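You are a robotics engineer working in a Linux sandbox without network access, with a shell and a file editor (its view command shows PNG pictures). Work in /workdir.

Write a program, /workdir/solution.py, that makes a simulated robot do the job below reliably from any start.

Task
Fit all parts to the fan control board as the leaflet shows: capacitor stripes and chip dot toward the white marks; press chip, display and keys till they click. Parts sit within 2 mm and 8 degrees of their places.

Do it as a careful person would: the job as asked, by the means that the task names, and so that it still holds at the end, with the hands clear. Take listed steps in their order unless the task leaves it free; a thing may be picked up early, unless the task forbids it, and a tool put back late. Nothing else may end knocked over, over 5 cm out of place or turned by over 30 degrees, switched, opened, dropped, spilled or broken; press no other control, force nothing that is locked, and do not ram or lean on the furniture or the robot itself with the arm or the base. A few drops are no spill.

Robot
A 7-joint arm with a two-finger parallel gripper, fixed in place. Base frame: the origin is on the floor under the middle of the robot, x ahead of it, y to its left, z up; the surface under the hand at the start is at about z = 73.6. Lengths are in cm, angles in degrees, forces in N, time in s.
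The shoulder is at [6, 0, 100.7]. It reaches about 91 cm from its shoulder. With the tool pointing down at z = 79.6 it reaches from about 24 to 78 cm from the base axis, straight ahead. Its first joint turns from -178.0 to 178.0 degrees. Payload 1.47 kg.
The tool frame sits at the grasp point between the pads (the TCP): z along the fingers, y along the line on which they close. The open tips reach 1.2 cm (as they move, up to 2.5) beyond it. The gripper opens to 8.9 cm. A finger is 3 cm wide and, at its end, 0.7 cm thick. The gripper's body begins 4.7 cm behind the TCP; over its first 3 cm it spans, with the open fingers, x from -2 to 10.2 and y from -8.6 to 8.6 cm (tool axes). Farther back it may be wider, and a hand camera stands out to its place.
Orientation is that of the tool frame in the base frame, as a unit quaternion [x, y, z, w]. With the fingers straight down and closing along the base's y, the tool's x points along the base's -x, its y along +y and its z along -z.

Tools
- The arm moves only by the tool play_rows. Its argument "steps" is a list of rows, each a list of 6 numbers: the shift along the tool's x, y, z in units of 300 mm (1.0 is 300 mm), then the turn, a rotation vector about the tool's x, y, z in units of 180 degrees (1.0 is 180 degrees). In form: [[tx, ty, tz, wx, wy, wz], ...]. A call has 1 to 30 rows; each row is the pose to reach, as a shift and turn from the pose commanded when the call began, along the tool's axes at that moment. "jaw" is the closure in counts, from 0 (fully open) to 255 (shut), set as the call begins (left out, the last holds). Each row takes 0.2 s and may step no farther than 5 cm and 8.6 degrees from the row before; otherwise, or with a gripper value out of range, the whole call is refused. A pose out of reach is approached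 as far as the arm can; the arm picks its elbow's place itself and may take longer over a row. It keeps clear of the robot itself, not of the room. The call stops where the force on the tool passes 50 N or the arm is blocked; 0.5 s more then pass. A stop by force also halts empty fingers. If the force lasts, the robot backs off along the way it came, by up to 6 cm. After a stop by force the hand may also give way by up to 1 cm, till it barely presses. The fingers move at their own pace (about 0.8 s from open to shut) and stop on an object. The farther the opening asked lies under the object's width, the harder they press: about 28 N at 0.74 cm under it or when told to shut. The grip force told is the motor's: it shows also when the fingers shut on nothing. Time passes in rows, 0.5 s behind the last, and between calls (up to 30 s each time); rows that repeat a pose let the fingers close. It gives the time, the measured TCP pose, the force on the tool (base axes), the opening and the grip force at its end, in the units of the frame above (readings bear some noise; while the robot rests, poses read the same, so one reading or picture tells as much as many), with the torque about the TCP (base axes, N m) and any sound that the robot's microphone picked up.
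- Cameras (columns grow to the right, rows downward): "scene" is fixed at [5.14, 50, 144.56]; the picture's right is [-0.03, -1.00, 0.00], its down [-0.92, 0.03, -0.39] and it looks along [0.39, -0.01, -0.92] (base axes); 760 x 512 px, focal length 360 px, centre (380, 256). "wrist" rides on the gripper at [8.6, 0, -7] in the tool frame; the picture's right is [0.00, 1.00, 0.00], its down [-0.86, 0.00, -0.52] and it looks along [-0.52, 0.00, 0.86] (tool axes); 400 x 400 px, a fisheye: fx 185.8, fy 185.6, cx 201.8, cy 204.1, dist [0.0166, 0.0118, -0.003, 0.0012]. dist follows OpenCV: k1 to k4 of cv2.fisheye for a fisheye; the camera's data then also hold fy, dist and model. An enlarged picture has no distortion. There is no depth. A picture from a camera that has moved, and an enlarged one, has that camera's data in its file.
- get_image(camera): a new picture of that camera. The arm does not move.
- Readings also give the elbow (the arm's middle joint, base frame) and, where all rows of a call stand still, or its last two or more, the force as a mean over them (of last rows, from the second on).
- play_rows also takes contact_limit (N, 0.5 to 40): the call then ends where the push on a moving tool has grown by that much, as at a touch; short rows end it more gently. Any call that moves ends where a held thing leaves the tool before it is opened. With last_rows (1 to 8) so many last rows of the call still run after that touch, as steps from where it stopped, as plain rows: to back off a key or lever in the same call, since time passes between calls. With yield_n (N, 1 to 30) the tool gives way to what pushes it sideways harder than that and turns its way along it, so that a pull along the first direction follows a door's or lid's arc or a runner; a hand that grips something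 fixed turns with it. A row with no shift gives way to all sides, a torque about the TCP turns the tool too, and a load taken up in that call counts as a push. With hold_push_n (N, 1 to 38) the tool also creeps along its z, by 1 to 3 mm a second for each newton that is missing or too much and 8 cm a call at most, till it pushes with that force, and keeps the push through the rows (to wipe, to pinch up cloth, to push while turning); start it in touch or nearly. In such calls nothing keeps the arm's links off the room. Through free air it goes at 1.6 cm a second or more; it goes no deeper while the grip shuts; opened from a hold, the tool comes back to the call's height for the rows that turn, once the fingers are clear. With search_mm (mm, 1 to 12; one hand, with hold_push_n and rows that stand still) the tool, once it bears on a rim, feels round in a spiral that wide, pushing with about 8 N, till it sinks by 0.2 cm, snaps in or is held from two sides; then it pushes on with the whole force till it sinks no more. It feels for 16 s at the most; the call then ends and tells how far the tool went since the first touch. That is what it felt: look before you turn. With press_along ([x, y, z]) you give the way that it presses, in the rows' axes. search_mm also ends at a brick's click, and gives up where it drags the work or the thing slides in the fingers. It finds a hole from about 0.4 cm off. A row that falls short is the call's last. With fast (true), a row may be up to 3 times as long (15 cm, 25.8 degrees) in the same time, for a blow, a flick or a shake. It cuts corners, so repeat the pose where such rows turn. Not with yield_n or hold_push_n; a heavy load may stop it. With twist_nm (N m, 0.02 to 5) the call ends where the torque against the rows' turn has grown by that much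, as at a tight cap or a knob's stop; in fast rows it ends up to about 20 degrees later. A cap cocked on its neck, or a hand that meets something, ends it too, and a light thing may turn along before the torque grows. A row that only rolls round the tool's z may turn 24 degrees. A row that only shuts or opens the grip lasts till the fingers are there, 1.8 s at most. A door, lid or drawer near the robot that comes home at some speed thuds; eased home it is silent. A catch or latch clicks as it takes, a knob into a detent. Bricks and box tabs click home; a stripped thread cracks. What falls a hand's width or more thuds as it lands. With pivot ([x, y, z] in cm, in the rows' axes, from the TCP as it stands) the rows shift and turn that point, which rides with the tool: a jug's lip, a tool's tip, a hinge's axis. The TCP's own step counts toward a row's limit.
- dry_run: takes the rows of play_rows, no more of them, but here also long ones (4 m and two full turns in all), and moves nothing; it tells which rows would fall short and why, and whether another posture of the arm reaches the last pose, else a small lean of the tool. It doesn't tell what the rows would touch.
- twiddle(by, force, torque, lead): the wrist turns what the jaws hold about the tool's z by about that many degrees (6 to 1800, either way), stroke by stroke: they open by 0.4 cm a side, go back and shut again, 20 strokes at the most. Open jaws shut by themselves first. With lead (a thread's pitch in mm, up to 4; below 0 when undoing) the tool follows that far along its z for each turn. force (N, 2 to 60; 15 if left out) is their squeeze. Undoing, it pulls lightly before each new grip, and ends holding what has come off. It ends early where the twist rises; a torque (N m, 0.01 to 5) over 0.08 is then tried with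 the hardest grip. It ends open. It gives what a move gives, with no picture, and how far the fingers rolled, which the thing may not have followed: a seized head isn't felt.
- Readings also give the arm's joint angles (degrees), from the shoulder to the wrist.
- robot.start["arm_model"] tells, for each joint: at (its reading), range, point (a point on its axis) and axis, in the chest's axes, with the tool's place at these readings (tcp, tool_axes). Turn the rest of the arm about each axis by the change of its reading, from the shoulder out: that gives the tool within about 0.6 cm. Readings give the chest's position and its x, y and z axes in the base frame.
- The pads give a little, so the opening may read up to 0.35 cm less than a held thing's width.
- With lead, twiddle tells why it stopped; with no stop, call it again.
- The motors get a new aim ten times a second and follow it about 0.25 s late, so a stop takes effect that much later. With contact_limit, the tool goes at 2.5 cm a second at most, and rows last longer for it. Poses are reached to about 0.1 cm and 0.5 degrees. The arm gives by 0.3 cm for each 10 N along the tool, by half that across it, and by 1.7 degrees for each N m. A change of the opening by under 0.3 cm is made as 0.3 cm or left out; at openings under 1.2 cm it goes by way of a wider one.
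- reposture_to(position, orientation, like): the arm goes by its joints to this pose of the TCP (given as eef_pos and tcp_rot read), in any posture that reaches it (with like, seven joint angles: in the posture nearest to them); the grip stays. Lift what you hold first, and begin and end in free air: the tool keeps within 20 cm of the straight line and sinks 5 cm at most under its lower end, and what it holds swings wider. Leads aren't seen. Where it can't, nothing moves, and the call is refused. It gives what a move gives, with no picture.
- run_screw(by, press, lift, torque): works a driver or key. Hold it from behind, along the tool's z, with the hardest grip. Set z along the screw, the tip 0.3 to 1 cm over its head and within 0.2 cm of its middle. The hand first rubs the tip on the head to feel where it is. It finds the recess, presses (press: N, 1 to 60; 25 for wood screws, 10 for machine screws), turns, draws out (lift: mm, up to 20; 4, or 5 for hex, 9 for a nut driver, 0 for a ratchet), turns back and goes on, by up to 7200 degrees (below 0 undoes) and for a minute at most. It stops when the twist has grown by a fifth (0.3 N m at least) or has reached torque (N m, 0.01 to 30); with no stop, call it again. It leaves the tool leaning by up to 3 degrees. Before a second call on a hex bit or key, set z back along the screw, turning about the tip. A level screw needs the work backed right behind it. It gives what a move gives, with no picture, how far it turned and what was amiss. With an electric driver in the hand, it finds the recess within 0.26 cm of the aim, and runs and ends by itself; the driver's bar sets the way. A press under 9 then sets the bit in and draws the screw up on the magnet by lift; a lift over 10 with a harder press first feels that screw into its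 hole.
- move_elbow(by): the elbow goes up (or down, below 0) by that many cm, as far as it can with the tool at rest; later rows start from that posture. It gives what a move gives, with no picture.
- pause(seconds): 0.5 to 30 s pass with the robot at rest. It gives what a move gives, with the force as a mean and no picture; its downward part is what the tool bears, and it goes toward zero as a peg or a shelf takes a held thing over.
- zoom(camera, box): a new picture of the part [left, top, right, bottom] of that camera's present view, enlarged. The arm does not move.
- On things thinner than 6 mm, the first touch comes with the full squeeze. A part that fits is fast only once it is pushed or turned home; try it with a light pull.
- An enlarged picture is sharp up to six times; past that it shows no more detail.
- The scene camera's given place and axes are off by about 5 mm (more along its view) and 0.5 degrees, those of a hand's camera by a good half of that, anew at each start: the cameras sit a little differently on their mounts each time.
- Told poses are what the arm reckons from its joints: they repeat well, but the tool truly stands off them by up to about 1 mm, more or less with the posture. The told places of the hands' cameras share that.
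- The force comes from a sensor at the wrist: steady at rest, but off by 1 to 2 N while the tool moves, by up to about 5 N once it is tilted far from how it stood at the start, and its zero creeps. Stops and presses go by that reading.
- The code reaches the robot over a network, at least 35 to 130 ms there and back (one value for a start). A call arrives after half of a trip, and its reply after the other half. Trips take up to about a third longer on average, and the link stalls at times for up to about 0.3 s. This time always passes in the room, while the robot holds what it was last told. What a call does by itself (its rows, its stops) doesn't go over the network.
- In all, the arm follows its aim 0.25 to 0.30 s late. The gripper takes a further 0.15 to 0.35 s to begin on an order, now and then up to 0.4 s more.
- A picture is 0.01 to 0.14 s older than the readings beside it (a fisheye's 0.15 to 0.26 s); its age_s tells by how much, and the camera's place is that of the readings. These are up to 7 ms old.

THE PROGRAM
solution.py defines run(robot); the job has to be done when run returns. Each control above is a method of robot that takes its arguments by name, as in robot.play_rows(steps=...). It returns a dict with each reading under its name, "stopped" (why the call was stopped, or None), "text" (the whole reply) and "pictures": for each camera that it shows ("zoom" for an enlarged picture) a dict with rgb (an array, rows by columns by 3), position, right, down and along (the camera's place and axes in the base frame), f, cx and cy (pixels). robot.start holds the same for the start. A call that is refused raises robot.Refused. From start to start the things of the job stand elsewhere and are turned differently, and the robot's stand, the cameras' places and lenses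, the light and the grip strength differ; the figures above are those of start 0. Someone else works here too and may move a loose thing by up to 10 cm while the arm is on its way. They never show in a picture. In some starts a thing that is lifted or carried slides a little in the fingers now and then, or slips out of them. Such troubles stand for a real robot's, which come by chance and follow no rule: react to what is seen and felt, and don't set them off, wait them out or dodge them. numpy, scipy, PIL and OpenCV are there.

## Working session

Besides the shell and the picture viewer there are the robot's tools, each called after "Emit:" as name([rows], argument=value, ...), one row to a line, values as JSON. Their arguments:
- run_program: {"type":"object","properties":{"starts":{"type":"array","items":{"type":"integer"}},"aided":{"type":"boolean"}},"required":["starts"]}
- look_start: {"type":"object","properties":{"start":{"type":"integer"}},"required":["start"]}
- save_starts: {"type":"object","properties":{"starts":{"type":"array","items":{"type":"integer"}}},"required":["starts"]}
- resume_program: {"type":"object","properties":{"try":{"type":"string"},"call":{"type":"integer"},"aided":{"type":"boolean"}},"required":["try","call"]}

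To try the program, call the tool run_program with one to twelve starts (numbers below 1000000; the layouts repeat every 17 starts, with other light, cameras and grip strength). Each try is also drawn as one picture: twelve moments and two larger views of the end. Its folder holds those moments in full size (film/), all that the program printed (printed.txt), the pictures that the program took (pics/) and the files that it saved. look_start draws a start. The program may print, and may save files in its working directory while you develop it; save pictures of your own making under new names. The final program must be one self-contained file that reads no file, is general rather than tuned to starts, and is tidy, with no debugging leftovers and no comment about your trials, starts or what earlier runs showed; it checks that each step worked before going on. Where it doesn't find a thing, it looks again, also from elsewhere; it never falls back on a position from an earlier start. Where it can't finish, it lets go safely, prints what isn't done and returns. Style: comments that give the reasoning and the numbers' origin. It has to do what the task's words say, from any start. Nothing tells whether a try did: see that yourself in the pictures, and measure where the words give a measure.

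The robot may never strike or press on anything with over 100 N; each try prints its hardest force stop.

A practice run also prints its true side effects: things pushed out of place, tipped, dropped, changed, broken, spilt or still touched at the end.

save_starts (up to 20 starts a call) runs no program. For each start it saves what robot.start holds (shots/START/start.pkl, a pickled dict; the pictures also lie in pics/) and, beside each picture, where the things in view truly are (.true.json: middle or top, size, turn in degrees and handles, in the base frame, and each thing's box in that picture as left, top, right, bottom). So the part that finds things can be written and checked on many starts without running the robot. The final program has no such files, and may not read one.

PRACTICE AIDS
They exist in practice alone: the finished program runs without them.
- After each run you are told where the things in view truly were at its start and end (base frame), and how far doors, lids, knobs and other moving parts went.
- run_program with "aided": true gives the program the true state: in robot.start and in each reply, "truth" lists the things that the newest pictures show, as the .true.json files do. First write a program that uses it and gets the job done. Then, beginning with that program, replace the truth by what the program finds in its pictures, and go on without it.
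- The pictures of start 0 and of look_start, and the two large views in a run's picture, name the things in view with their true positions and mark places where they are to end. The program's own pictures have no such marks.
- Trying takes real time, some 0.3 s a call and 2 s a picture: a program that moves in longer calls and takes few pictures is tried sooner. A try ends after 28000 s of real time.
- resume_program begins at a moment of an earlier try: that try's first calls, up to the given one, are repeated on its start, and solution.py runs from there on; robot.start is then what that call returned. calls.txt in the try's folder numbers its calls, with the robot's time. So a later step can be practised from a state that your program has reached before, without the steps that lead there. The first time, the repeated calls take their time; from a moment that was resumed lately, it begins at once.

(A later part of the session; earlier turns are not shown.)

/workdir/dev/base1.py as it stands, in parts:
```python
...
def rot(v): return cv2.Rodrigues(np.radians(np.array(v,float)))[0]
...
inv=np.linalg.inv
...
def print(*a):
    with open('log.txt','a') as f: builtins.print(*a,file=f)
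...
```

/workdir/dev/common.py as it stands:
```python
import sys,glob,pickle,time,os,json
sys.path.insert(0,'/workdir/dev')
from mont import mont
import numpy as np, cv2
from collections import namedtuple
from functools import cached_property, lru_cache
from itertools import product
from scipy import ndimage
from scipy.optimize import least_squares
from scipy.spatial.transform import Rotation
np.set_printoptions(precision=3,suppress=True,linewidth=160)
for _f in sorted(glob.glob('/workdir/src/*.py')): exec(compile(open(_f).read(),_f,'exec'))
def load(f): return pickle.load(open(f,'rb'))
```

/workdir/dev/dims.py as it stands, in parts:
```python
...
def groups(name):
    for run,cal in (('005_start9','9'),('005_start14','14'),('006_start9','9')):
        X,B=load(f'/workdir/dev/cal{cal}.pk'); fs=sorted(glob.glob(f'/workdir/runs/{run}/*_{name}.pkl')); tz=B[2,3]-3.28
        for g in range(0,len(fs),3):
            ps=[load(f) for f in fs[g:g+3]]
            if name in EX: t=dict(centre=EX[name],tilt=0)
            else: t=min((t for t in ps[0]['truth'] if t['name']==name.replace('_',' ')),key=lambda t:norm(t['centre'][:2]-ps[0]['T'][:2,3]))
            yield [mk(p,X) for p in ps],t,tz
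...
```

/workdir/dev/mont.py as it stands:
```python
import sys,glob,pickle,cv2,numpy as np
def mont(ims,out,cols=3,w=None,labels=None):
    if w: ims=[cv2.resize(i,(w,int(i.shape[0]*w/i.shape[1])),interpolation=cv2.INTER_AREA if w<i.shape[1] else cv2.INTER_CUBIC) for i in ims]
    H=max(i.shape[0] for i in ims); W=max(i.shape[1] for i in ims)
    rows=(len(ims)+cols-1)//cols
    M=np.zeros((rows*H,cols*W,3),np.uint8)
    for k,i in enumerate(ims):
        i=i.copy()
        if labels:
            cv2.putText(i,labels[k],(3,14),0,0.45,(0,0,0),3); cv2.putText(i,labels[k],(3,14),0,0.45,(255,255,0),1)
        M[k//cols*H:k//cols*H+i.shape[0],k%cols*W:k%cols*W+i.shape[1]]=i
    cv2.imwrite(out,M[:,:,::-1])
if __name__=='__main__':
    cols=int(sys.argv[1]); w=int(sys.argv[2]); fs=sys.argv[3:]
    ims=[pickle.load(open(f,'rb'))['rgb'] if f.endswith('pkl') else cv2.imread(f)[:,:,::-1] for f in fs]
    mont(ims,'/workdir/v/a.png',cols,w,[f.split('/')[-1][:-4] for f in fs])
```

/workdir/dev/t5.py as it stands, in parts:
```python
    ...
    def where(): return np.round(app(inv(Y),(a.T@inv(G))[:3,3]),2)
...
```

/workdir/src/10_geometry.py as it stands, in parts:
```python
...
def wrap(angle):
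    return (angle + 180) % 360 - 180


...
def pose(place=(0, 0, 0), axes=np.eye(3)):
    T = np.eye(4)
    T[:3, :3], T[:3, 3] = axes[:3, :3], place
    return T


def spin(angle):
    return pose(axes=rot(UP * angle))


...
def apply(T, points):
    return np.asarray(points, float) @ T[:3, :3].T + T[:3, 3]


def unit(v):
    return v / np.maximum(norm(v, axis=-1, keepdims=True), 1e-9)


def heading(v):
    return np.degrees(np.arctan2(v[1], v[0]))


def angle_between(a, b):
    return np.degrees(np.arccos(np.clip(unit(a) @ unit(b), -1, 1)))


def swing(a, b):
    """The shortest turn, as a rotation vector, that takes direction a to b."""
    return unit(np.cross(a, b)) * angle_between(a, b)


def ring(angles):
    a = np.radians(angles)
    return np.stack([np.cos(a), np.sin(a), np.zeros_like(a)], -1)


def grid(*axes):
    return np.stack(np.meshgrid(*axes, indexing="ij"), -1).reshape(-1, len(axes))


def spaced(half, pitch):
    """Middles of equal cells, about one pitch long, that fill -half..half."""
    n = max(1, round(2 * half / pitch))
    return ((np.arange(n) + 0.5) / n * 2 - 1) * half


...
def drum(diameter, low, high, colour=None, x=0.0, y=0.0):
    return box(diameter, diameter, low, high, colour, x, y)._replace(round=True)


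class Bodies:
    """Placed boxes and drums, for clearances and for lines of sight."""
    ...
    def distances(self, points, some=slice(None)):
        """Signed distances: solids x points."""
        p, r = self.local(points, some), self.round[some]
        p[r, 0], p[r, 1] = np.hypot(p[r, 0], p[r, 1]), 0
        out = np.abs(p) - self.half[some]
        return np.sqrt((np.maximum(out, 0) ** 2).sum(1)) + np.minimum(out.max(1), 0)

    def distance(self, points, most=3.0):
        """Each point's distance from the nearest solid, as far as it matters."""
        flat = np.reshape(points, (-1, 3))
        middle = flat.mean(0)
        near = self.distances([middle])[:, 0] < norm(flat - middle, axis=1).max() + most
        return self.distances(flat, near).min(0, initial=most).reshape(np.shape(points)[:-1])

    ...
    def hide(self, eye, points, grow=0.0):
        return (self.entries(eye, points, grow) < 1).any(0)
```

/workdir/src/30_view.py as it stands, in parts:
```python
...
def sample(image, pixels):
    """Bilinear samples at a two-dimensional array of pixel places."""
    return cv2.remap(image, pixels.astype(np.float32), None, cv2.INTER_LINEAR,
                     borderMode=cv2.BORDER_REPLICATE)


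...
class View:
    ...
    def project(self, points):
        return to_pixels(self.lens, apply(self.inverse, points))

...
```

View /workdir/v/a.png

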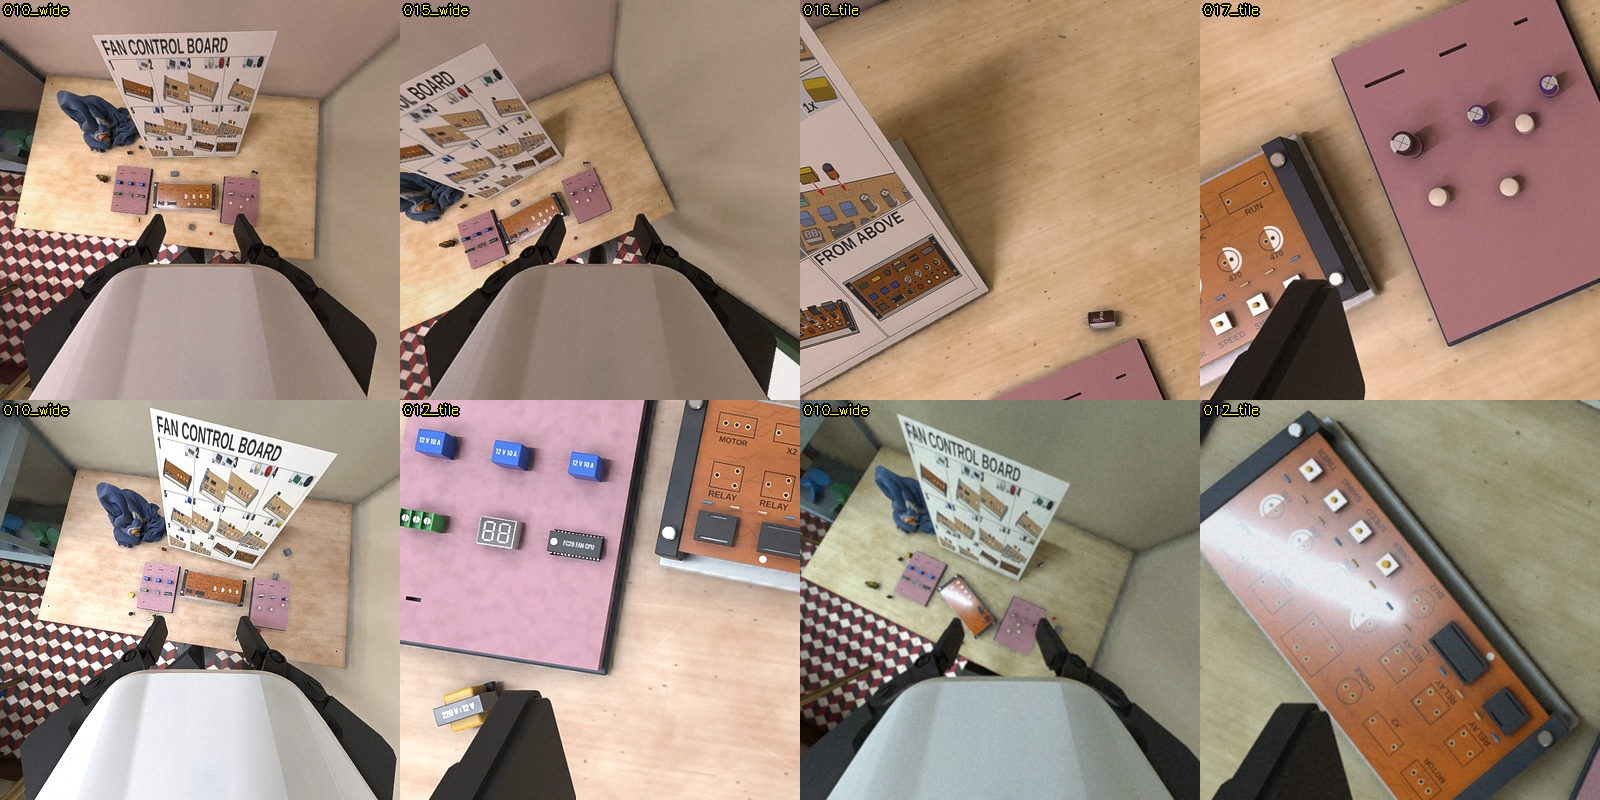

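```bash
cd /workdir && cat > dev/q1.py <<'E'
from common import *
for n in range(17):
    T={}
    for c in('scene','wrist'):
        for t in json.load(open(f'/workdir/shots/{n}/pics/000_{c}.true.json'))['things']: T[t['name'],tuple(t['centre'])]=t
    T=list(T.values()); b=T[0]; yaw=[t for t in T if t['name'] in('terminal strip','blue relay','long chip')]
    yaw=yaw[0]['yaw'] if yaw else b['yaw']; F=inv(pose(b['centre'],rot(UP*yaw)))
    print(n,len(T),'yaw',yaw,'b',b['yaw']-yaw,' '.join(f"{t['name'].split()[-2][:3]}{t['name'].split()[-1][:2]}({apply(F,t['centre'])[0]:.0f},{apply(F,t['centre'])[1]:.0f}){'' if t['tilt']==90 else '^%d'%t['tilt']}" for t in T[1:] if t['tilt'] or 'transf' in t['name']))
E
python3 dev/q1.py; ls runs/005_start9 | head -70 | tr '\n' ' '; ls runs/006_start9 | tr '\n' ' '
```

```text
0 16 yaw -47.0 b 5.0 roubu(-25,22)^31 broca(32,15) filca(-22,-14) copch(-30,18) boaco(5,-14) motca(-7,11) smatr(-40,4)^0
1 16 yaw -43.0 b -2.0 roubu(-28,16)^31 broca(9,-12) filca(-39,-14) copch(-16,12) boaco(7,-21) motca(8,11) smatr(-40,-3)^0
2 16 yaw -87.0 b 7.0 roubu(-39,7)^31 broca(29,22) filca(-37,-15) copch(-45,5) boaco(22,-19) motca(44,12) smatr(-40,-3)^0
3 16 yaw -49.0 b -7.0 roubu(-45,-4)^31 broca(17,-12) filca(-29,12) copch(-25,20) boaco(13,-15) motca(38,-6) smatr(-18,-16)^0
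4 16 yaw -95.0 b 155.0 roubu(-35,-12)^31 broca(23,32) filca(-37,10)^180 copch(-40,6) boaco(4,-16) motca(42,8) smatr(-45,-10)^0
5 16 yaw -42.0 b -6.0 broca(7,-14) filca(-43,5) copch(-22,-15) boaco(39,8) motca(38,-20) smatr(-41,-10)^0
6 16 yaw -94.0 b -3.0 roubu(-17,-13)^31 broca(35,12) filca(-13,11) copch(-28,-17) boaco(31,23) motca(2,-12) smatr(-19,-18)^0
7 16 yaw -48.0 b -2.0 roubu(-36,-17)^31 broca(14,-20) filca(-38,-9) copch(-26,16) boaco(29,10) motca(33,23) smatr(-25,-17)^0
8 16 yaw -40.0 b 0.0 roubu(-39,-10)^31 broca(6,-22) filca(-16,-7) copch(-37,3) boaco(19,-15) motca(-10,14) smatr(-31,16)^0
9 16 yaw -89.0 b 80.0 roubu(-42,-5)^31 broca(43,-10) filca(-40,5) copch(-34,-3) boaco(43,-1) motca(25,18) smatr(-39,17)^0
10 16 yaw -45.0 b -1.0 roubu(-43,-7)^31 broca(15,-13) filca(-34,16) copch(-38,6) boaco(42,-6) motca(28,-18) smatr(-25,-16)^0
11 16 yaw -45.0 b 0.0 broca(16,5) filca(-44,-3) copch(-15,8) boaco(15,-17) motca(15,-8) smatr(-43,-10)^0
12 16 yaw -87.0 b -9.0 roubu(-35,6)^4 broca(39,0) copch(-40,1) boaco(30,17) motca(40,-9) smatr(-30,13)^0
13 16 yaw -92.0 b -12.0 roubu(-40,-10)^31 broca(36,-7) filca(-33,12) copch(-40,-5) boaco(38,5) motca(6,-15) smatr(-41,7)^0
14 16 yaw -91.0 b 93.0 roubu(-40,7)^31 broca(41,-7) filca(-20,-9)^94 copch(-36,2) boaco(34,-13) motca(17,1) smatr(-37,-11)^0
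15 16 yaw -43.0 b 2.0 roubu(-30,17)^31 broca(10,-12) filca(-38,-9) copch(-32,14) boaco(41,-2) motca(34,17) smatr(-42,7)^0
16 16 yaw -97.0 b 170.0 roubu(-15,-13)^31 broca(7,-14) filca(-21,-11)^91 copch(-16,10) boaco(37,22) motca(38,1) smatr(-44,-3)^0
000_hand.pkl 001_hand.pkl 002_hand.pkl 003_hand.pkl 004_hand.pkl 005_board.pkl 006_board.pkl 007_board.pkl 008_board.pkl 009_board.pkl 010_board.pkl 011_board.pkl 012_board.pkl 013_board.pkl 014_board.pkl 015_board.pkl 016_board.pkl 017_board.pkl 018_board.pkl 019_board.pkl 020_board.pkl 021_board.pkl 022_board.pkl 023_board.pkl 024_board.pkl 025_board.pkl 026_board.pkl 027_board.pkl 028_board.pkl 029_round_buzzer.pkl 030_round_buzzer.pkl 031_round_buzzer.pkl 032_terminal_strip.pkl 033_terminal_strip.pkl 034_terminal_strip.pkl 035_blue_relay.pkl 036_blue_relay.pkl 037_blue_relay.pkl 038_blue_relay.pkl 039_blue_relay.pkl 040_blue_relay.pkl 041_blue_relay.pkl 042_blue_relay.pkl 043_blue_relay.pkl 044_small_purple_capacitor.pkl 045_small_purple_capacitor.pkl 046_small_purple_capacitor.pkl 047_small_purple_capacitor.pkl 048_small_purple_capacitor.pkl 049_small_purple_capacitor.pkl 050_tall_brown_capacitor.pkl 051_tall_brown_capacitor.pkl 052_tall_brown_capacitor.pkl 053_tall_brown_capacitor.pkl 054_tall_brown_capacitor.pkl 055_tall_brown_capacitor.pkl 056_yellow_filter_capacitor.pkl 057_yellow_filter_capacitor.pkl 058_yellow_filter_capacitor.pkl 059_copper_choke.pkl 060_copper_choke.pkl 061_copper_choke.pkl 062_finned_board_cooler.pkl 063_finned_board_cooler.pkl 064_finned_board_cooler.pkl 065_grey_motor_capacitor.pkl 066_grey_motor_capacitor.pkl 067_grey_motor_capacitor.pkl 068_small_transformer.pkl 069_small_transformer.pkl 000_board.pkl 001_board.pkl 002_board.pkl 003_board.pkl 004_board.pkl 005_board.pkl 006_board.pkl 007_board.pkl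 008_board.pkl 009_board.pkl 010_board.pkl 011_board.pkl 012_board.pkl 013_board.pkl 014_board.pkl 015_board.pkl 016_board.pkl 017_board.pkl 018_board.pkl 019_board.pkl 020_board.pkl 021_board.pkl 022_board.pkl 023_board.pkl 024_socket1.pkl 025_socket1.pkl 026_socket1.pkl 027_socket2.pkl 028_socket2.pkl 029_socket2.pkl 030_stem1.pkl 031_stem1.pkl 032_stem1.pkl 033_stem2.pkl 034_stem2.pkl 035_stem2.pkl 036_display.pkl 037_display.pkl 038_display.pkl 039_white_key.pkl 040_white_key.pkl 041_white_key.pkl 042_red_key.pkl 043_red_key.pkl 044_red_key.pkl 045_pad.pkl 046_pad.pkl 047_pad.pkl 048_pad.pkl cal.pk calls.txt film film.png pics printed.txt solution.py 
```

```bash
cd /workdir && r=runs/005_start9; python3 dev/mont.py 5 330 $r/006_board.pkl $r/007_board.pkl $r/008_board.pkl $r/044_small_purple_capacitor.pkl $r/050_tall_brown_capacitor.pkl $r/053_tall_brown_capacitor.pkl $r/035_blue_relay.pkl $r/068_small_transformer.pkl $r/060_copper_choke.pkl runs/006_start9/037_display.pkl $(ls runs/008_start9/*.pkl | head -2) $(ls runs/009_start9/*.pkl | head -1) $(ls runs/010_start9/*.pkl | head -2); ls runs/008_start9 runs/009_start9 runs/010_start9 | tr '\n' ' '
```

```text
runs/008_start9: 000_relay.pkl 001_above.pkl 002_in.pkl 003_in.pkl 004_done.pkl 005_chip.pkl 006_above.pkl 007_in.pkl 008_loose.pkl 009_done.pkl 010_display.pkl 011_above.pkl 012_in.pkl 013_loose.pkl 014_done.pkl 015_key.pkl 016_above.pkl 017_in.pkl 018_loose.pkl 019_done.pkl calls.txt film film.png log.txt pics printed.txt solution.py  runs/009_start9: 000_relay.pkl 001_relaypins.pkl 002_relaypins.pkl 003_in.pkl 004_in.pkl 005_in.pkl 006_in.pkl 007_in.pkl 008_in.pkl 009_in.pkl 010_done.pkl 011_display.pkl 012_disppins.pkl 013_disppins.pkl calls.txt film film.png log.txt pics printed.txt solution.py  runs/010_start9: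 000_pre.pkl 001_choke.pkl 002_in.pkl 003_done.pkl 004_pre.pkl 005_choke.pkl 006_in.pkl 007_done.pkl 008_pre.pkl 009_choke.pkl 010_in.pkl 011_done.pkl 012_pre.pkl 013_yellow.pkl 014_in.pkl 015_done.pkl 016_pre.pkl 017_yellow.pkl 018_in.pkl 019_done.pkl 020_pre.pkl 021_yellow.pkl 022_in.pkl 023_done.pkl 024_pre.pkl 025_brown.pkl 026_in.pkl 027_done.pkl 028_pre.pkl 029_brown.pkl 030_in.pkl 031_done.pkl 032_pre.pkl 033_brown.pkl 034_in.pkl 035_done.pkl 036_pre.pkl 037_cooler.pkl 038_in.pkl 039_done.pkl 040_pre.pkl 041_cooler.pkl 042_in.pkl 043_done.pkl 044_pre.pkl 045_cooler.pkl 046_in.pkl 047_done.pkl calls.txt film film.png log.txt pics printed.txt solution.py 
```

View /workdir/v/a.png

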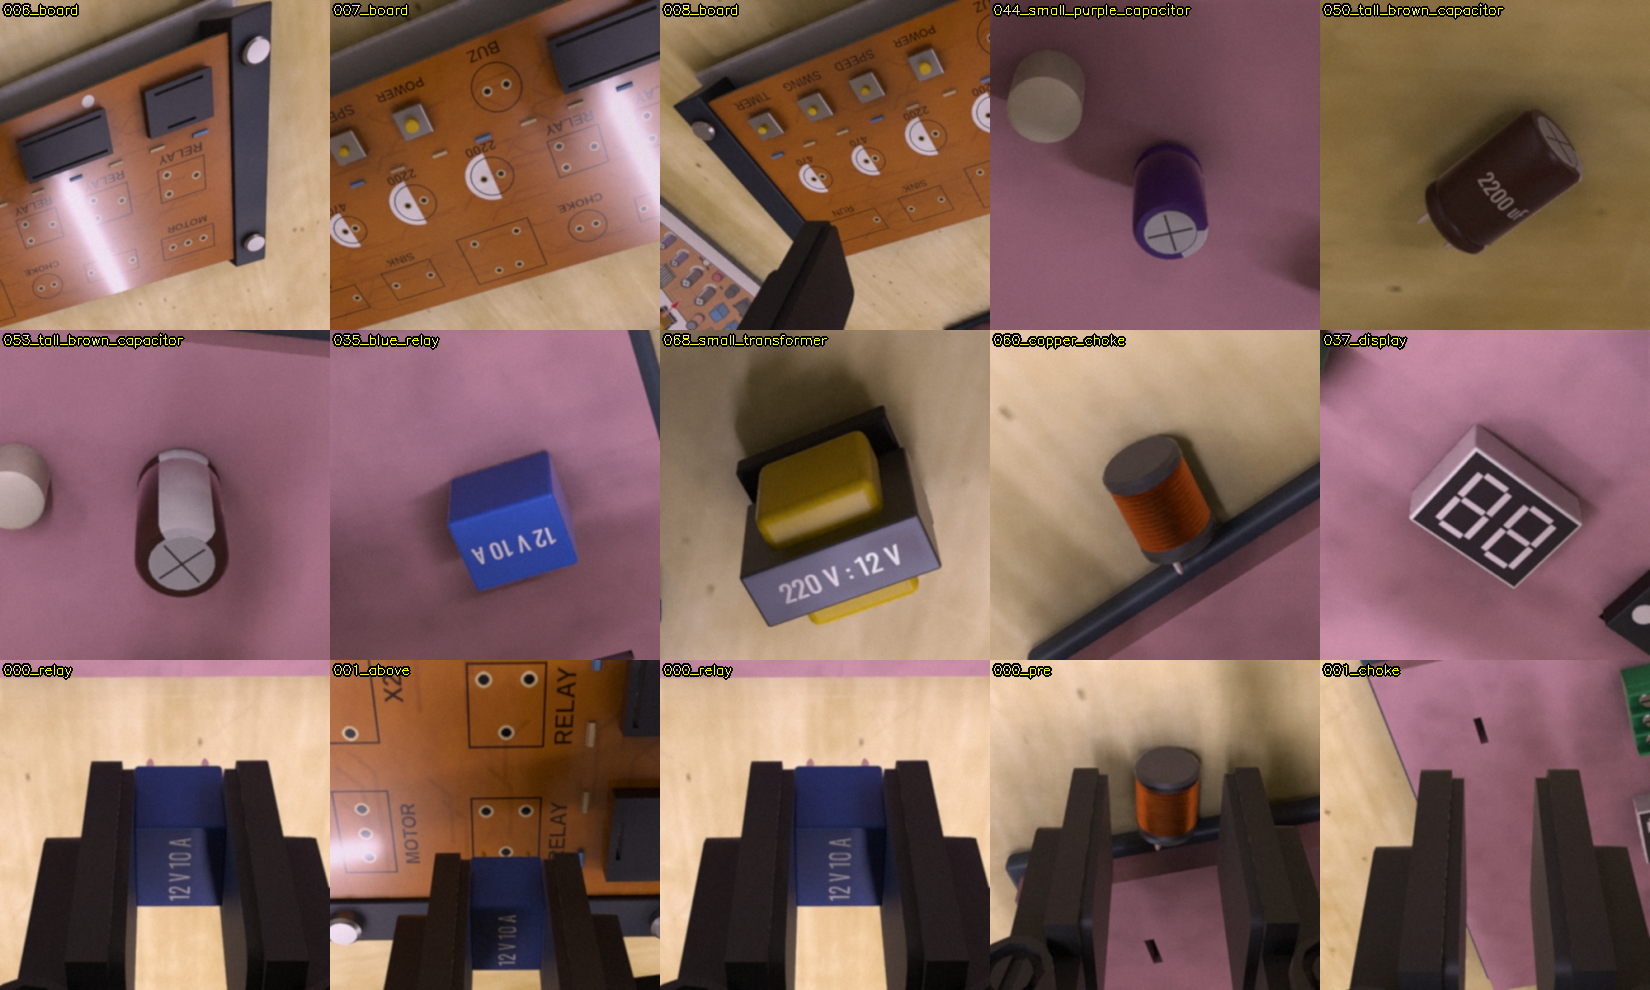

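```bash
cd /workdir && cat > dev/q2.py <<'E'
from dims import *
P=load('/workdir/dev/poses.pk'); ims=[]
for name,h,L in(('blue_relay',1.55,.8),('small_transformer',2.8,1.2),('tall_brown_capacitor',2.6,.8),('display',.8,1.3),('long_chip',.5,1.9),('round_buzzer',1.2,.9)):
    acc=[]
    for (vs,t,tz),(X,Xs,fl) in zip(groups(name),P[name]):
        for v,Y in zip(vs,Xs):
            if name in('blue_relay','small_transformer','long_chip') and abs(wrap(heading(Y[:3,0])-t['yaw']))>90: Y=Y@spin(180)
            if angle_between(Y[:3,2],v.eye-Y[:3,3])>50: continue
            g=grid(np.arange(1,-1,-.01)-.005,np.arange(-2,2,.01)+.005,[h])[:,[1,0,2]]
            acc.append(sample(v.rgb,v.project(apply(Y,g)).reshape(200,400,2)))
    m=np.mean(acc,0); ims.append(np.clip(m*1.3,0,255).astype(np.uint8))
    if name in('blue_relay','small_transformer'):
        n=int(L*100); a=m[100-24:100+18,200-n:200+n].mean(2); a=cv2.resize(a,(int(2*L/.04),5),interpolation=cv2.INTER_AREA); a=(a-np.percentile(a,10))/(np.percentile(a,97)-np.percentile(a,10))
        for r in a: print('"'+''.join(' .+#'[int(np.clip(x*3+.5,0,3))] for x in r)+'",')
mont(ims,'/workdir/v/a.png',2,800)
E
python3 dev/q2.py; python3 -c "
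import pickle
p=pickle.load(open('/workdir/runs/012_start0/010_wide.pkl','rb')); print({k:v for k,v in p.items() if k not in('rgb','truth')})"; cat runs/012_start0/log.txt | cut -c1-600 | head -8
```

```text
"   ... ....   .. ..    ..  ...     ..   ",
"  .+#+.#++#. .#+.++  .+#+ +#.#+    ##.  ",
"   .#+ ..#+   +#+#.    #+.#+ ++   +#++  ",
"   .#+ +#+    .##+     #+.#+ #+   ##+#. ",
"   .+.+##+.    +#.     ++ +#+#.  .+. +. ",
"   .+++..+++...++++.   .+  ++         .+. .+++.   .+. .+.   ",
"  .+..+++++.#+.#+.##  .+#..#+  .     .+#+.+#.+#+  .#+ +#.   ",
"     .+. ..++.+#. ##  ..#++#.  ..+.    #+  ..++    .#.++    ",
"    ++.  .++. +#. ##  ..+##+           #+  .#+      ###.    ",
"  .++...+##+...#++#+. . .##.    .+.    ++ .##...    +#+     ",
{'position': array([ 34.96,  34.48, 118.73]), 'right': array([ 7.623e-01, -6.471e-01, -5.000e-04]), 'down': array([-0.6458, -0.7608, -0.0641]), 'along': array([ 0.0411,  0.0492, -0.9979]), 'f': 93.2, 'cx': 199.8, 'cy': 199.8, 'age_s': 0.19, 'T': array([[ 5.32778330e-01,  7.61645716e-01,  3.68840147e-01,
         3.29800000e+01],
       [ 6.24962348e-01, -6.47992090e-01,  4.35348498e-01,
         3.21400000e+01],
       [ 5.70586817e-01, -1.43304182e-03, -8.21236039e-01,
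         1.08050000e+02],
       [ 0.00000000e+00,  0.00000000e+00,  0.00000000e+00,
         1.00000000e+00]]), 'width': 8.88, 'q': [62.1, -37.3, -10.4, 144.8, -12.3, 37.7, 9.6]}
1799026189.3278208 2573 2 [82.4, -24.1, 0.4, 123.2, 0.2, 80.7, -97.2]
[ 8.29049762e+01  3.55421581e+01  1.07130000e+02  2.83075818e-02
 -2.27427884e-01  9.70950238e+01]
clock: 2.7
eef_pos: [10.94, 39.7, 111.97]
tcp_rot: [0.731, 0.647, 0.162, -0.142]
wrist_force: [0.1, 0.2, 0.4]
moment: [-0.05, 0.01, 0.0]
```

View /workdir/v/a.png

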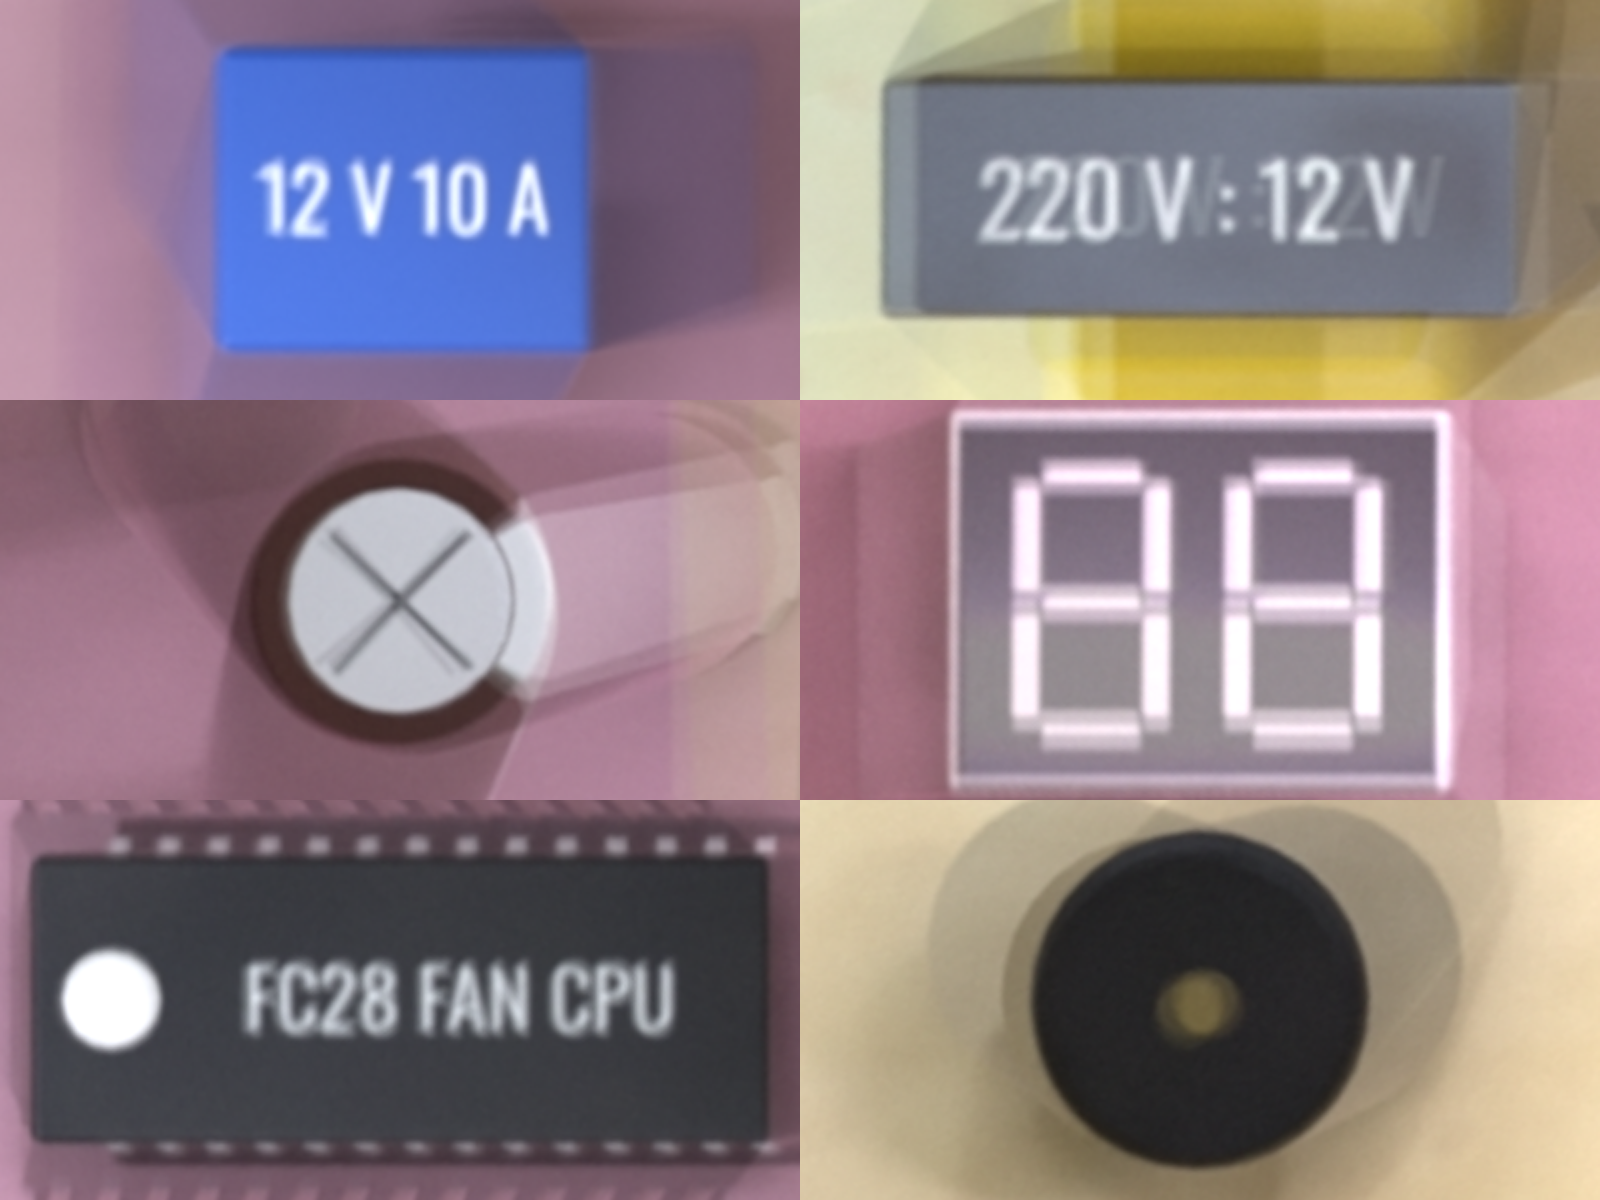

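```bash
cd /workdir && cp -r src dev/src_old && cat > src/20_models.py <<'E'


# ---------------------------------------------------------------------------
# Shapes. A part's frame lies in the middle of the face that it sits on, z up, pins
# below; x runs along the board, toward the white marks, once the part is fitted.
# ---------------------------------------------------------------------------

PIN_LENGTH, PIN_RADIUS = 0.5, 0.045
BEVEL = 0.015  # edges are rounded, so they show this far inside


def surface(solid, pitch, rim=True):
    """Points over a solid's faces; with rim, its edges and corners are among them."""
    def steps(half):
        if rim:
            return np.linspace(-half, half, int(np.ceil(2 * half / pitch)) + 1)
        return spaced(half, pitch)

    x, y, z = solid.half
    ends = grid(steps(x), steps(y), (-z, z))
    if solid.round:
        around = ring(spaced(180, min(np.degrees(pitch / x), 90))) * x
        faces = [ends[norm(ends[:, :2], axis=1) < 0.85 * x]] + [around + UP * h for h in steps(z)]
    else:
        faces = [ends, grid((-x, x), steps(y), steps(z)), grid(steps(x), (-y, y), steps(z))]
    return np.unique(np.vstack(faces).round(4), axis=0) + solid.centre


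class Shape:
    """Boxes and drums with marks on them, and the edges that these show a camera."""

    def __init__(self, name, solids, pins=(), discs=(), lines=(), prints=(), stripe=0,
                 period=180, hull=None, pitch=0.13):
        """pins: x, y. discs: x, radius (on the top). lines: pairs of points.
        prints: points and their shades, for marks that tell which way round the part is.
        stripe: half angle of a stripe on the +x side.
        period: the turn about z after which the part fits again (0: any turn).
        hull: the solids that fingers meet, where these differ from those seen.
        pitch: the spacing of points along the edges.
        """
        self.name, self.solids, self.pitch = name, solids, pitch
        self.prints, self.stripe, self.period = prints, stripe, period
        self.pins = [drum(2 * PIN_RADIUS, -PIN_LENGTH, 0, None, x, y) for x, y in pins]
        self.hull = (hull or solids) + self.pins
        self.round = solids[0].round
        self.half = np.max([np.abs(s.centre[:2]) + s.half[:2] for s in solids], 0)
        self.height = max(s.centre[2] + s.half[2] for s in solids)
        self.foot = min(s.centre[2] - s.half[2] for s in self.hull)
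        self.middle = UP * self.height / 2
        self.radius = np.hypot(self.half[0] if self.round else norm(self.half),
                               self.height / 2 - self.foot)
        self.bodies = Bodies([(pose(), solids)])
        edges = [self.real_edges(s) for s in solids] + [self.line(a, b) for a, b in lines]
        for x, radius in discs:
            out = ring(spaced(180, np.degrees(pitch / radius)))
            edges.append((out * radius + [x, 0, self.height], np.cross(UP, out)))
        self.points, self.tangents = (np.vstack(e) for e in zip(*edges))

    def line(self, a, b, pitch=None):
        a, b = np.array(a, float), np.array(b, float)
        steps = spaced(norm(b - a) / 2, pitch or self.pitch)[:, None]
        return (a + b) / 2 + steps * unit(b - a), np.ones_like(steps) * unit(b - a)

    def real_edges(self, solid):
        """Points and tangents on a solid's edges, save those buried or flush in its like."""
        rows = []
        if solid.round:
            out = ring(spaced(180, np.degrees(self.pitch / solid.half[0])))
            rows = [((n + side * UP) * solid.half, n, side * UP) for n in out for side in (-1, 1)]
        else:
            for k, s, t in product(range(3), (-1, 1), (-1, 1)):
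                along, n, m = np.roll(np.eye(3), -k, 0) * [[1], [s], [t]]
                rows += [((n + m) * solid.half + along * d, n, m)
                         for d in spaced(solid.half[k], self.pitch)]
        points, n, m = (np.array(column) for column in zip(*rows))
        points = points + solid.centre
        colours = np.array([str(s.colour) for s in self.solids])
        around = []
        for s, t in ((1, 1), (1, -1), (-1, 1)):
            d = self.bodies.distances(points + 0.01 * (s * n + t * m))
            around.append(np.where(d.min(0) < 0, colours[d.argmin(0)], ""))
        filled = (np.array(around) != "").sum(0)
        flush = (filled == 1) & (np.array(around) == str(solid.colour)).any(0)
        keep = (filled < 3) & ~flush
        points -= BEVEL * (n + m) * (filled == 0)[:, None]
        return points[keep], np.cross(n, m)[keep]

    def limbs(self, solid, eye, pitch=None, short=0.0):
        """The two lines along which a drum's side turns away from the eye."""
        toward = (eye - solid.centre)[:2]
        off = np.degrees(np.arccos(min(1.0, solid.half[0] / (norm(toward) + 1e-9))))
        sides = solid.centre + ring(heading(toward) + np.array([-off, off])) * solid.half[0]
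        return [self.line(p - UP * (solid.half[2] - short), p + UP * solid.half[2], pitch)
                for p in sides]

    def edges(self, X, eye, pins_only=False):
        """Points and tangents (base frame) of the edges that the part shows at pose X."""
        eye = apply(inv(X), eye)
        edges = [e for pin in self.pins for e in self.limbs(pin, eye, 0.07, short=0.15)]
        if not pins_only:
            edges.append((self.points, self.tangents))
            edges += [e for s in self.solids if s.round for e in self.limbs(s, eye)]
            for p in ring(np.array([-1, 1]) * self.stripe) * self.half[0] if self.stripe else ():
                if angle_between(p, (eye - p) * [1, 1, 0]) < 70:
                    edges.append(self.line(p + 0.3 * UP, p + (self.height - 0.1) * UP))
        points, tangents = (np.vstack(e) for e in zip(*edges))
        seen = ~self.bodies.hide(eye, points, -BEVEL - 0.008)
        return apply(X, points[seen]), tangents[seen] @ X[:3, :3].T

    @cached_property
    def skin(self):
        """Points spread over the faces, and the name of the colour at each."""
        faces = [(surface(s, 2.2 * self.pitch, rim=False), s.colour) for s in self.solids]
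        points = np.vstack([p for p, _ in faces])
        colours = np.concatenate([[colour] * len(p) for p, colour in faces]).astype(object)
        if self.stripe:
            top = points[:, 2] > self.height - 0.01
            colours[(np.abs(heading(points.T)) < self.stripe) | top] = "silver"
        outer = self.bodies.distance(points) > -0.01
        return points[outer], colours[outer]

    @cached_property
    def rests(self):
        """Poses in which the part stays on a level floor, each with the tilt that upsets it."""
        corners = []
        for s in self.hull:
            flat = ring(spaced(180, 15)) if s.round else grid((-1, 1), (-1, 1), [0])
            corners += [s.centre + (flat * (s.half[0] > PIN_RADIUS) + side * UP) * s.half
                        for side in (-1, 1)]
        corners = np.vstack(corners) - self.middle
        found = []
        for face in np.unique(ConvexHull(corners).equations.round(4), axis=0):
            R = rot(swing(face[:3] + [0, 1e-6, 0], -UP))
            foot = corners[np.abs(corners @ face[:3] + face[3]) < 0.002] @ R[:2].T
            inside = -ConvexHull(foot).equations[:, 2].max()
            if inside > 0.03:
                found.append((pose(-UP * face[3] - R @ self.middle, R),
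                              heading([-face[3], inside])))
        return found
E
cat > src/22_parts.py <<'E'


# ---------------------------------------------------------------------------
# The kit. Sizes and places were measured in calibrated close-up pictures.
# ---------------------------------------------------------------------------

def pair(spacing):
    return [(-spacing / 2, 0), (spacing / 2, 0)]


def lettering(z, *rows):
    """Light print on a top, in cells of 0.04 x 0.084 cm."""
    xs, ys = spaced(0.02 * len(rows[0]), 0.04), 0.03 - spaced(0.042 * len(rows), 0.084)
    shades = np.array([[" .+#".index(cell) for cell in row] for row in rows])
    return grid(xs, ys, [z]), shades.T.ravel()


def capacitor(name, diameter, height, spacing, colour):
    """A can with a silver top, a dark cross on that, and a light stripe."""
    radius, stripe = diameter / 2, 35
    out = ring(spaced(180, 4))
    sleeve = np.vstack([out * radius * r + UP * height * h
                        for r, h in ((1, 0.3), (1, 0.8), (0.8, 1), (0.9, 1))])
    top = np.vstack([out * radius * r + UP * height for r in (0.35, 0.5)])
    cross = -np.exp(-((np.abs(top[:, 0]) - np.abs(top[:, 1])) / 0.05) ** 2)
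    return Shape(name, [drum(diameter - 0.02, 0, height, colour)], pair(spacing),
                 discs=[(0, 0.71 * radius)], stripe=stripe, period=360,
                 prints=[(sleeve, np.abs(heading(sleeve.T)) < stripe), (top, cross)])


def chip():
    ends = np.vstack([ring(spaced(180, 20)) * 0.15 + [x, 0, 0.5] for x in (-1.45, 1.45)])
    body = box(3.7, 1.42, 0, 0.5, "black")
    return Shape("chip", [body], discs=[(-1.45, 0.24)], prints=[(ends, ends[:, 0] < 0)],
                 period=360, hull=[body, box(3.4, 1.4, -0.4, 0)])


def display():
    frame = [[-1.2, -0.9, 0.8], [1.2, -0.9, 0.8], [1.2, 0.9, 0.8], [-1.2, 0.9, 0.8]]
    digits = [([s * x, -0.6, 0.8], [s * x, 0.6, 0.8]) for s in (-1, 1) for x in (0.8, 0.93)]
    body = box(2.5, 1.9, 0, 0.8, "white")
    return Shape("display", [body, box(2.4, 1.8, 0.76, 0.815, "glass")], period=360,
                 lines=[*zip(frame, np.roll(frame, 1, 0)), *digits],
                 hull=[body, box(2.2, 1.6, -0.4, 0)])


CHIP, DISPLAY = chip(), display()
WHITE_KEY = Shape("white key", [drum(1.23, 0, 1.1, "white")], period=0)
RED_KEY = Shape("red key", [drum(1.5, 0, 1.1, "red")], period=0)
TERMINAL = Shape(
    "terminal strip",
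    [box(2.4, 1.2, 0, 1.05, "green")]
    + [box(0.11, 1.2, 1.05, 1.5, "green", x=0.762 * k) for k in (-1.5, -0.5, 0.5, 1.5)]
    + [drum(0.55, 1.05, 1.32, "metal", x=0.762 * k) for k in (-1, 0, 1)],
    [(0.762 * k, 0) for k in (-1, 0, 1)], hull=[box(2.4, 1.2, 0, 1.5)])
BUZZER = Shape("buzzer", [drum(1.7, 0, 1.2, "black")], pair(0.76), discs=[(0, 0.15)])
RELAY = Shape(
    "relay", [box(1.9, 1.55, 0, 1.55, "blue")], [(-0.65, 0), (0.65, 0.5), (0.65, -0.5)],
    period=360, prints=[lettering(1.55, "   ... ....   .. ..    ..  ...     ..   ",
                                        "  .+#+.#++#. .#+.++  .+#+ +#.#+    ##.  ",
                                        "   .#+ ..#+   +#+#.    #+.#+ ++   +#++  ",
                                        "   .#+ +#+    .##+     #+.#+ #+   ##+#. ",
                                        "   .+.+##+.    +#.     ++ +#+#.  .+. +. ")])
PURPLE = capacitor("purple capacitor", 1.25, 2.0, 0.52, "purple")
BROWN = capacitor("brown capacitor", 1.6, 2.6, 0.75, "brown")
CHOKE = Shape(
    "choke",
    [drum(1.5, 0, 0.3, "iron"), drum(1.44, 0.3, 1.6, "copper"), drum(1.5, 1.6, 1.9, "iron")],
    pair(0.75), hull=[drum(1.5, 0, 1.9)])
YELLOW = Shape("yellow capacitor", [box(2.6, 1.1, 0, 1.9, "yellow")], pair(2.25))
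GREY = Shape("grey capacitor", [box(3.2, 1.4, 0, 2.4, "grey")], pair(2.75))
COOLER = Shape(
    "cooler",
    [box(2.3, 0.23, 0, 2.5, "metal")]
    + [box(0.11, 1.6, 0, 2.5, "metal", x=0.365 * k) for k in range(-3, 4)],
    pair(1.8), hull=[box(2.3, 1.6, 0, 2.5)])
TRANSFORMER = Shape(
    "transformer",
    [box(3.0, 2.6, 0, 0.45, "black"), box(3.2, 1.2, 0.45, 2.8, "iron"),
     box(2.0, 2.55, 0.45, 2.3, "yellow")],
    [(-1.0, -0.9), (1.0, -0.9), (-0.5, 0.9), (0.5, 0.9)], period=360,
    prints=[lettering(2.8, "    .++.  .++.  .++.   .+  +.        .+. .+++.   .+. .+.   ",
                           "   .+ .#..+ .#..#  #.  .#..#.   .   .+#+.+#.+#+  .#+ +#.   ",
                           "     .+.   .+. +#  #+   #++#    .     #+   .++    .#.++    ",
                           "    ++.   ++.  +#  #+   +##+          #+  .#+      ###.    ",
                           "   .##++ .##++  +##+    .##.   .+.    ++ .##++.    +#+     ")])
PARTS = [DISPLAY, CHIP, WHITE_KEY, RED_KEY, TERMINAL, BUZZER, RELAY, PURPLE, BROWN, CHOKE,
         YELLOW, GREY, COOLER, TRANSFORMER]
CLICKING = (DISPLAY, CHIP, WHITE_KEY, RED_KEY)

# The leaflet's steps 2 to 10: each part with its seat in the board's frame. That frame lies
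# in the middle of the board's top, x toward the keys, y toward the transformer's row.
STEPS = [
    [(DISPLAY, (-10.3, -3.6, 0.45)), (CHIP, (-5.4, -3.6, 0.45))],
    [(WHITE_KEY, (x, -3.6, 0.37)) for x in (5.1, 7.8, 10.5)] + [(RED_KEY, (2.2, -3.6, 0.37))],
    [(TERMINAL, (-10.3, 3.6, 0)), (BUZZER, (-1.2, -3.6, 0))],
    [(RELAY, (x, 0, 0)) for x in (-10.3, -6.8, -3.3)],
    [(PURPLE, (x, 0, 0)) for x in (7.1, 10.2)],
    [(BROWN, (x, -0.2, 0)) for x in (0.3, 3.8)],
    [(CHOKE, (-2.7, 3.6, 0)), (YELLOW, (-6.3, 3.6, 0))],
    [(GREY, (10.2, 3.6, 0)), (COOLER, (5.8, 3.6, 0))],
    [(TRANSFORMER, (1.3, 3.6, 0))],
]
SEATS = [entry for step in STEPS for entry in step]
HOLES = np.array([seat + pin.centre * [1, 1, 0] for shape, seat in SEATS for pin in shape.pins])
WHITE_MARKS = np.array([np.add(seat, [0.45, side * 0.5, 0]) for shape, seat in SEATS
                        if shape.stripe for side in (-1, 1)])

BOARD_HEIGHT = 3.2
BOARD = Shape(
    "board",
    [box(25, 11, -0.2, 0, "board"), box(28.4, 13.2, -BOARD_HEIGHT, -2.75, "metal")]
    + [box(1.45, 11.9, -2.75, 0.14, "black", x=x) for x in (-13.22, 13.22)]
    + [drum(0.95, 0.14, 0.5, "metal", x, y) for x in (-13.27, 13.27) for y in (-4.5, 4.5)]
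    + [box(2.6, 2, 0, 0.45, "black", -10.3, -3.6), box(3.9, 2, 0, 0.45, "black", -5.4, -3.6)]
    + [solid for x in (2.2, 5.1, 7.8, 10.5) for solid in
       (box(1.2, 1.2, 0, 0.37, "metal", x, -3.6), drum(0.45, 0.37, 0.75, "yellow", x, -3.6))],
    pitch=0.6)
BOARD.hull.append(box(23, 0.3, 0, 0.22, y=-1.9))  # the row of small resistors
PAD = Shape("pad", [box(16.45, 22, 0.4, 1.4, "foam"), box(17.2, 22.8, 0, 0.4, "black")], pitch=0.6)
# The leaflet's frame lies in its face, at the middle of its foot; it leans 30 degrees back.
LEAFLET = Shape("leaflet", [box(42.2, 30, -0.1, 0, "white", y=15)], pitch=0.9,
                hull=[box(42.6, 30.6, -1.5, 0.1, y=15), box(36, 18, -14, 0, y=11)])
LEAFLET_STANCE = pose(UP * 0.3, rot([60, 0, 0]))
E
sed -i 's/^from scipy.optimize import least_squares/from scipy.optimize import least_squares\nfrom scipy.spatial import ConvexHull/' dev/common.py
cat > dev/q3.py <<'E'
from common import *
for s in PARTS:
    t=time.time(); r=s.rests; print(s.name,len(s.points),len(s.skin[0]),len(r),[(round(float(angle_between(X[:3,2],UP))),round(float(X[2,3]),2),round(float(m))) for X,m in r if not(s.round and abs(X[2,2])<.01)],round(time.time()-t,2))
print(len(HOLES))
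E
python3 dev/q3.py; ls runs/012_start0/film
```

```text
display 324 207 8 [(90, 1.25, 17), (69, 1.17, 2), (90, 0.95, 22), (0, 0.4, 45), (180, 0.8, 68), (90, 0.95, 22), (69, 1.17, 2), (90, 1.25, 17)] 0.0
chip 184 202 6 [(90, 1.85, 8), (90, 0.71, 19), (0, 0.4, 47), (180, 0.5, 71), (90, 0.71, 19), (90, 1.85, 8)] 0.0
white key 60 80 26 [(0, 0.0, 48), (180, 1.1, 48)] 0.0
red key 72 90 26 [(0, 0.0, 54), (180, 1.1, 54)] 0.0
terminal strip 374 314 7 [(90, 1.2, 27), (49, 0.9, 9), (90, 0.6, 51), (180, 1.5, 39), (90, 0.6, 51), (49, 0.9, 9), (90, 1.2, 27)] 0.0
buzzer 89 124 37 [(47, 0.62, 5), (46, 0.61, 4), (46, 0.61, 4), (44, 0.59, 2), (44, 0.59, 2), (31, 0.43, 13), (180, 1.2, 55), (31, 0.43, 13), (44, 0.59, 2), (44, 0.59, 2), (46, 0.61, 4), (46, 0.61, 4), (47, 0.62, 5)] 0.01
relay 156 190 8 [(90, 0.95, 39), (31, 0.55, 3), (31, 0.55, 3), (90, 0.78, 45), (0, 0.5, 10), (180, 1.55, 45), (90, 0.78, 45), (90, 0.95, 39)] 0.0
purple capacitor 81 122 25 [(180, 2.0, 31)] 0.01
brown capacitor 103 201 25 [(180, 2.6, 31)] 0.01
choke 214 190 27 [(34, 0.41, 4), (180, 1.9, 38), (34, 0.41, 4)] 0.01
yellow capacitor 172 254 5 [(90, 1.3, 23), (90, 0.55, 60), (180, 1.9, 30), (90, 0.55, 60), (90, 1.3, 23)] 0.0
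grey capacitor 216 366 5 [(90, 1.6, 24), (90, 0.7, 60), (180, 2.4, 30), (90, 0.7, 60), (90, 1.6, 24)] 0.0
cooler 904 1108 5 [(90, 1.15, 35), (90, 0.8, 55), (180, 2.5, 33), (90, 0.8, 55), (90, 1.15, 35)] 0.0
transformer 518 723 12 [(90, 1.6, 21), (45, 1.06, 2), (25, 0.76, 4), (91, 1.31, 34), (143, 2.61, 13), (0, 0.5, 21), (180, 2.8, 23), (143, 2.61, 13), (91, 1.31, 34), (25, 0.76, 4), (45, 1.06, 2), (90, 1.6, 21)] 0.0
34
00_0s.png
01_0s.png
02_7s.png
03_7s.png
04_7s.png
05_7s.png
06_13s.png
07_13s.png
08_13s.png
09_13s.png
10_15s.png
11_15s.png
```

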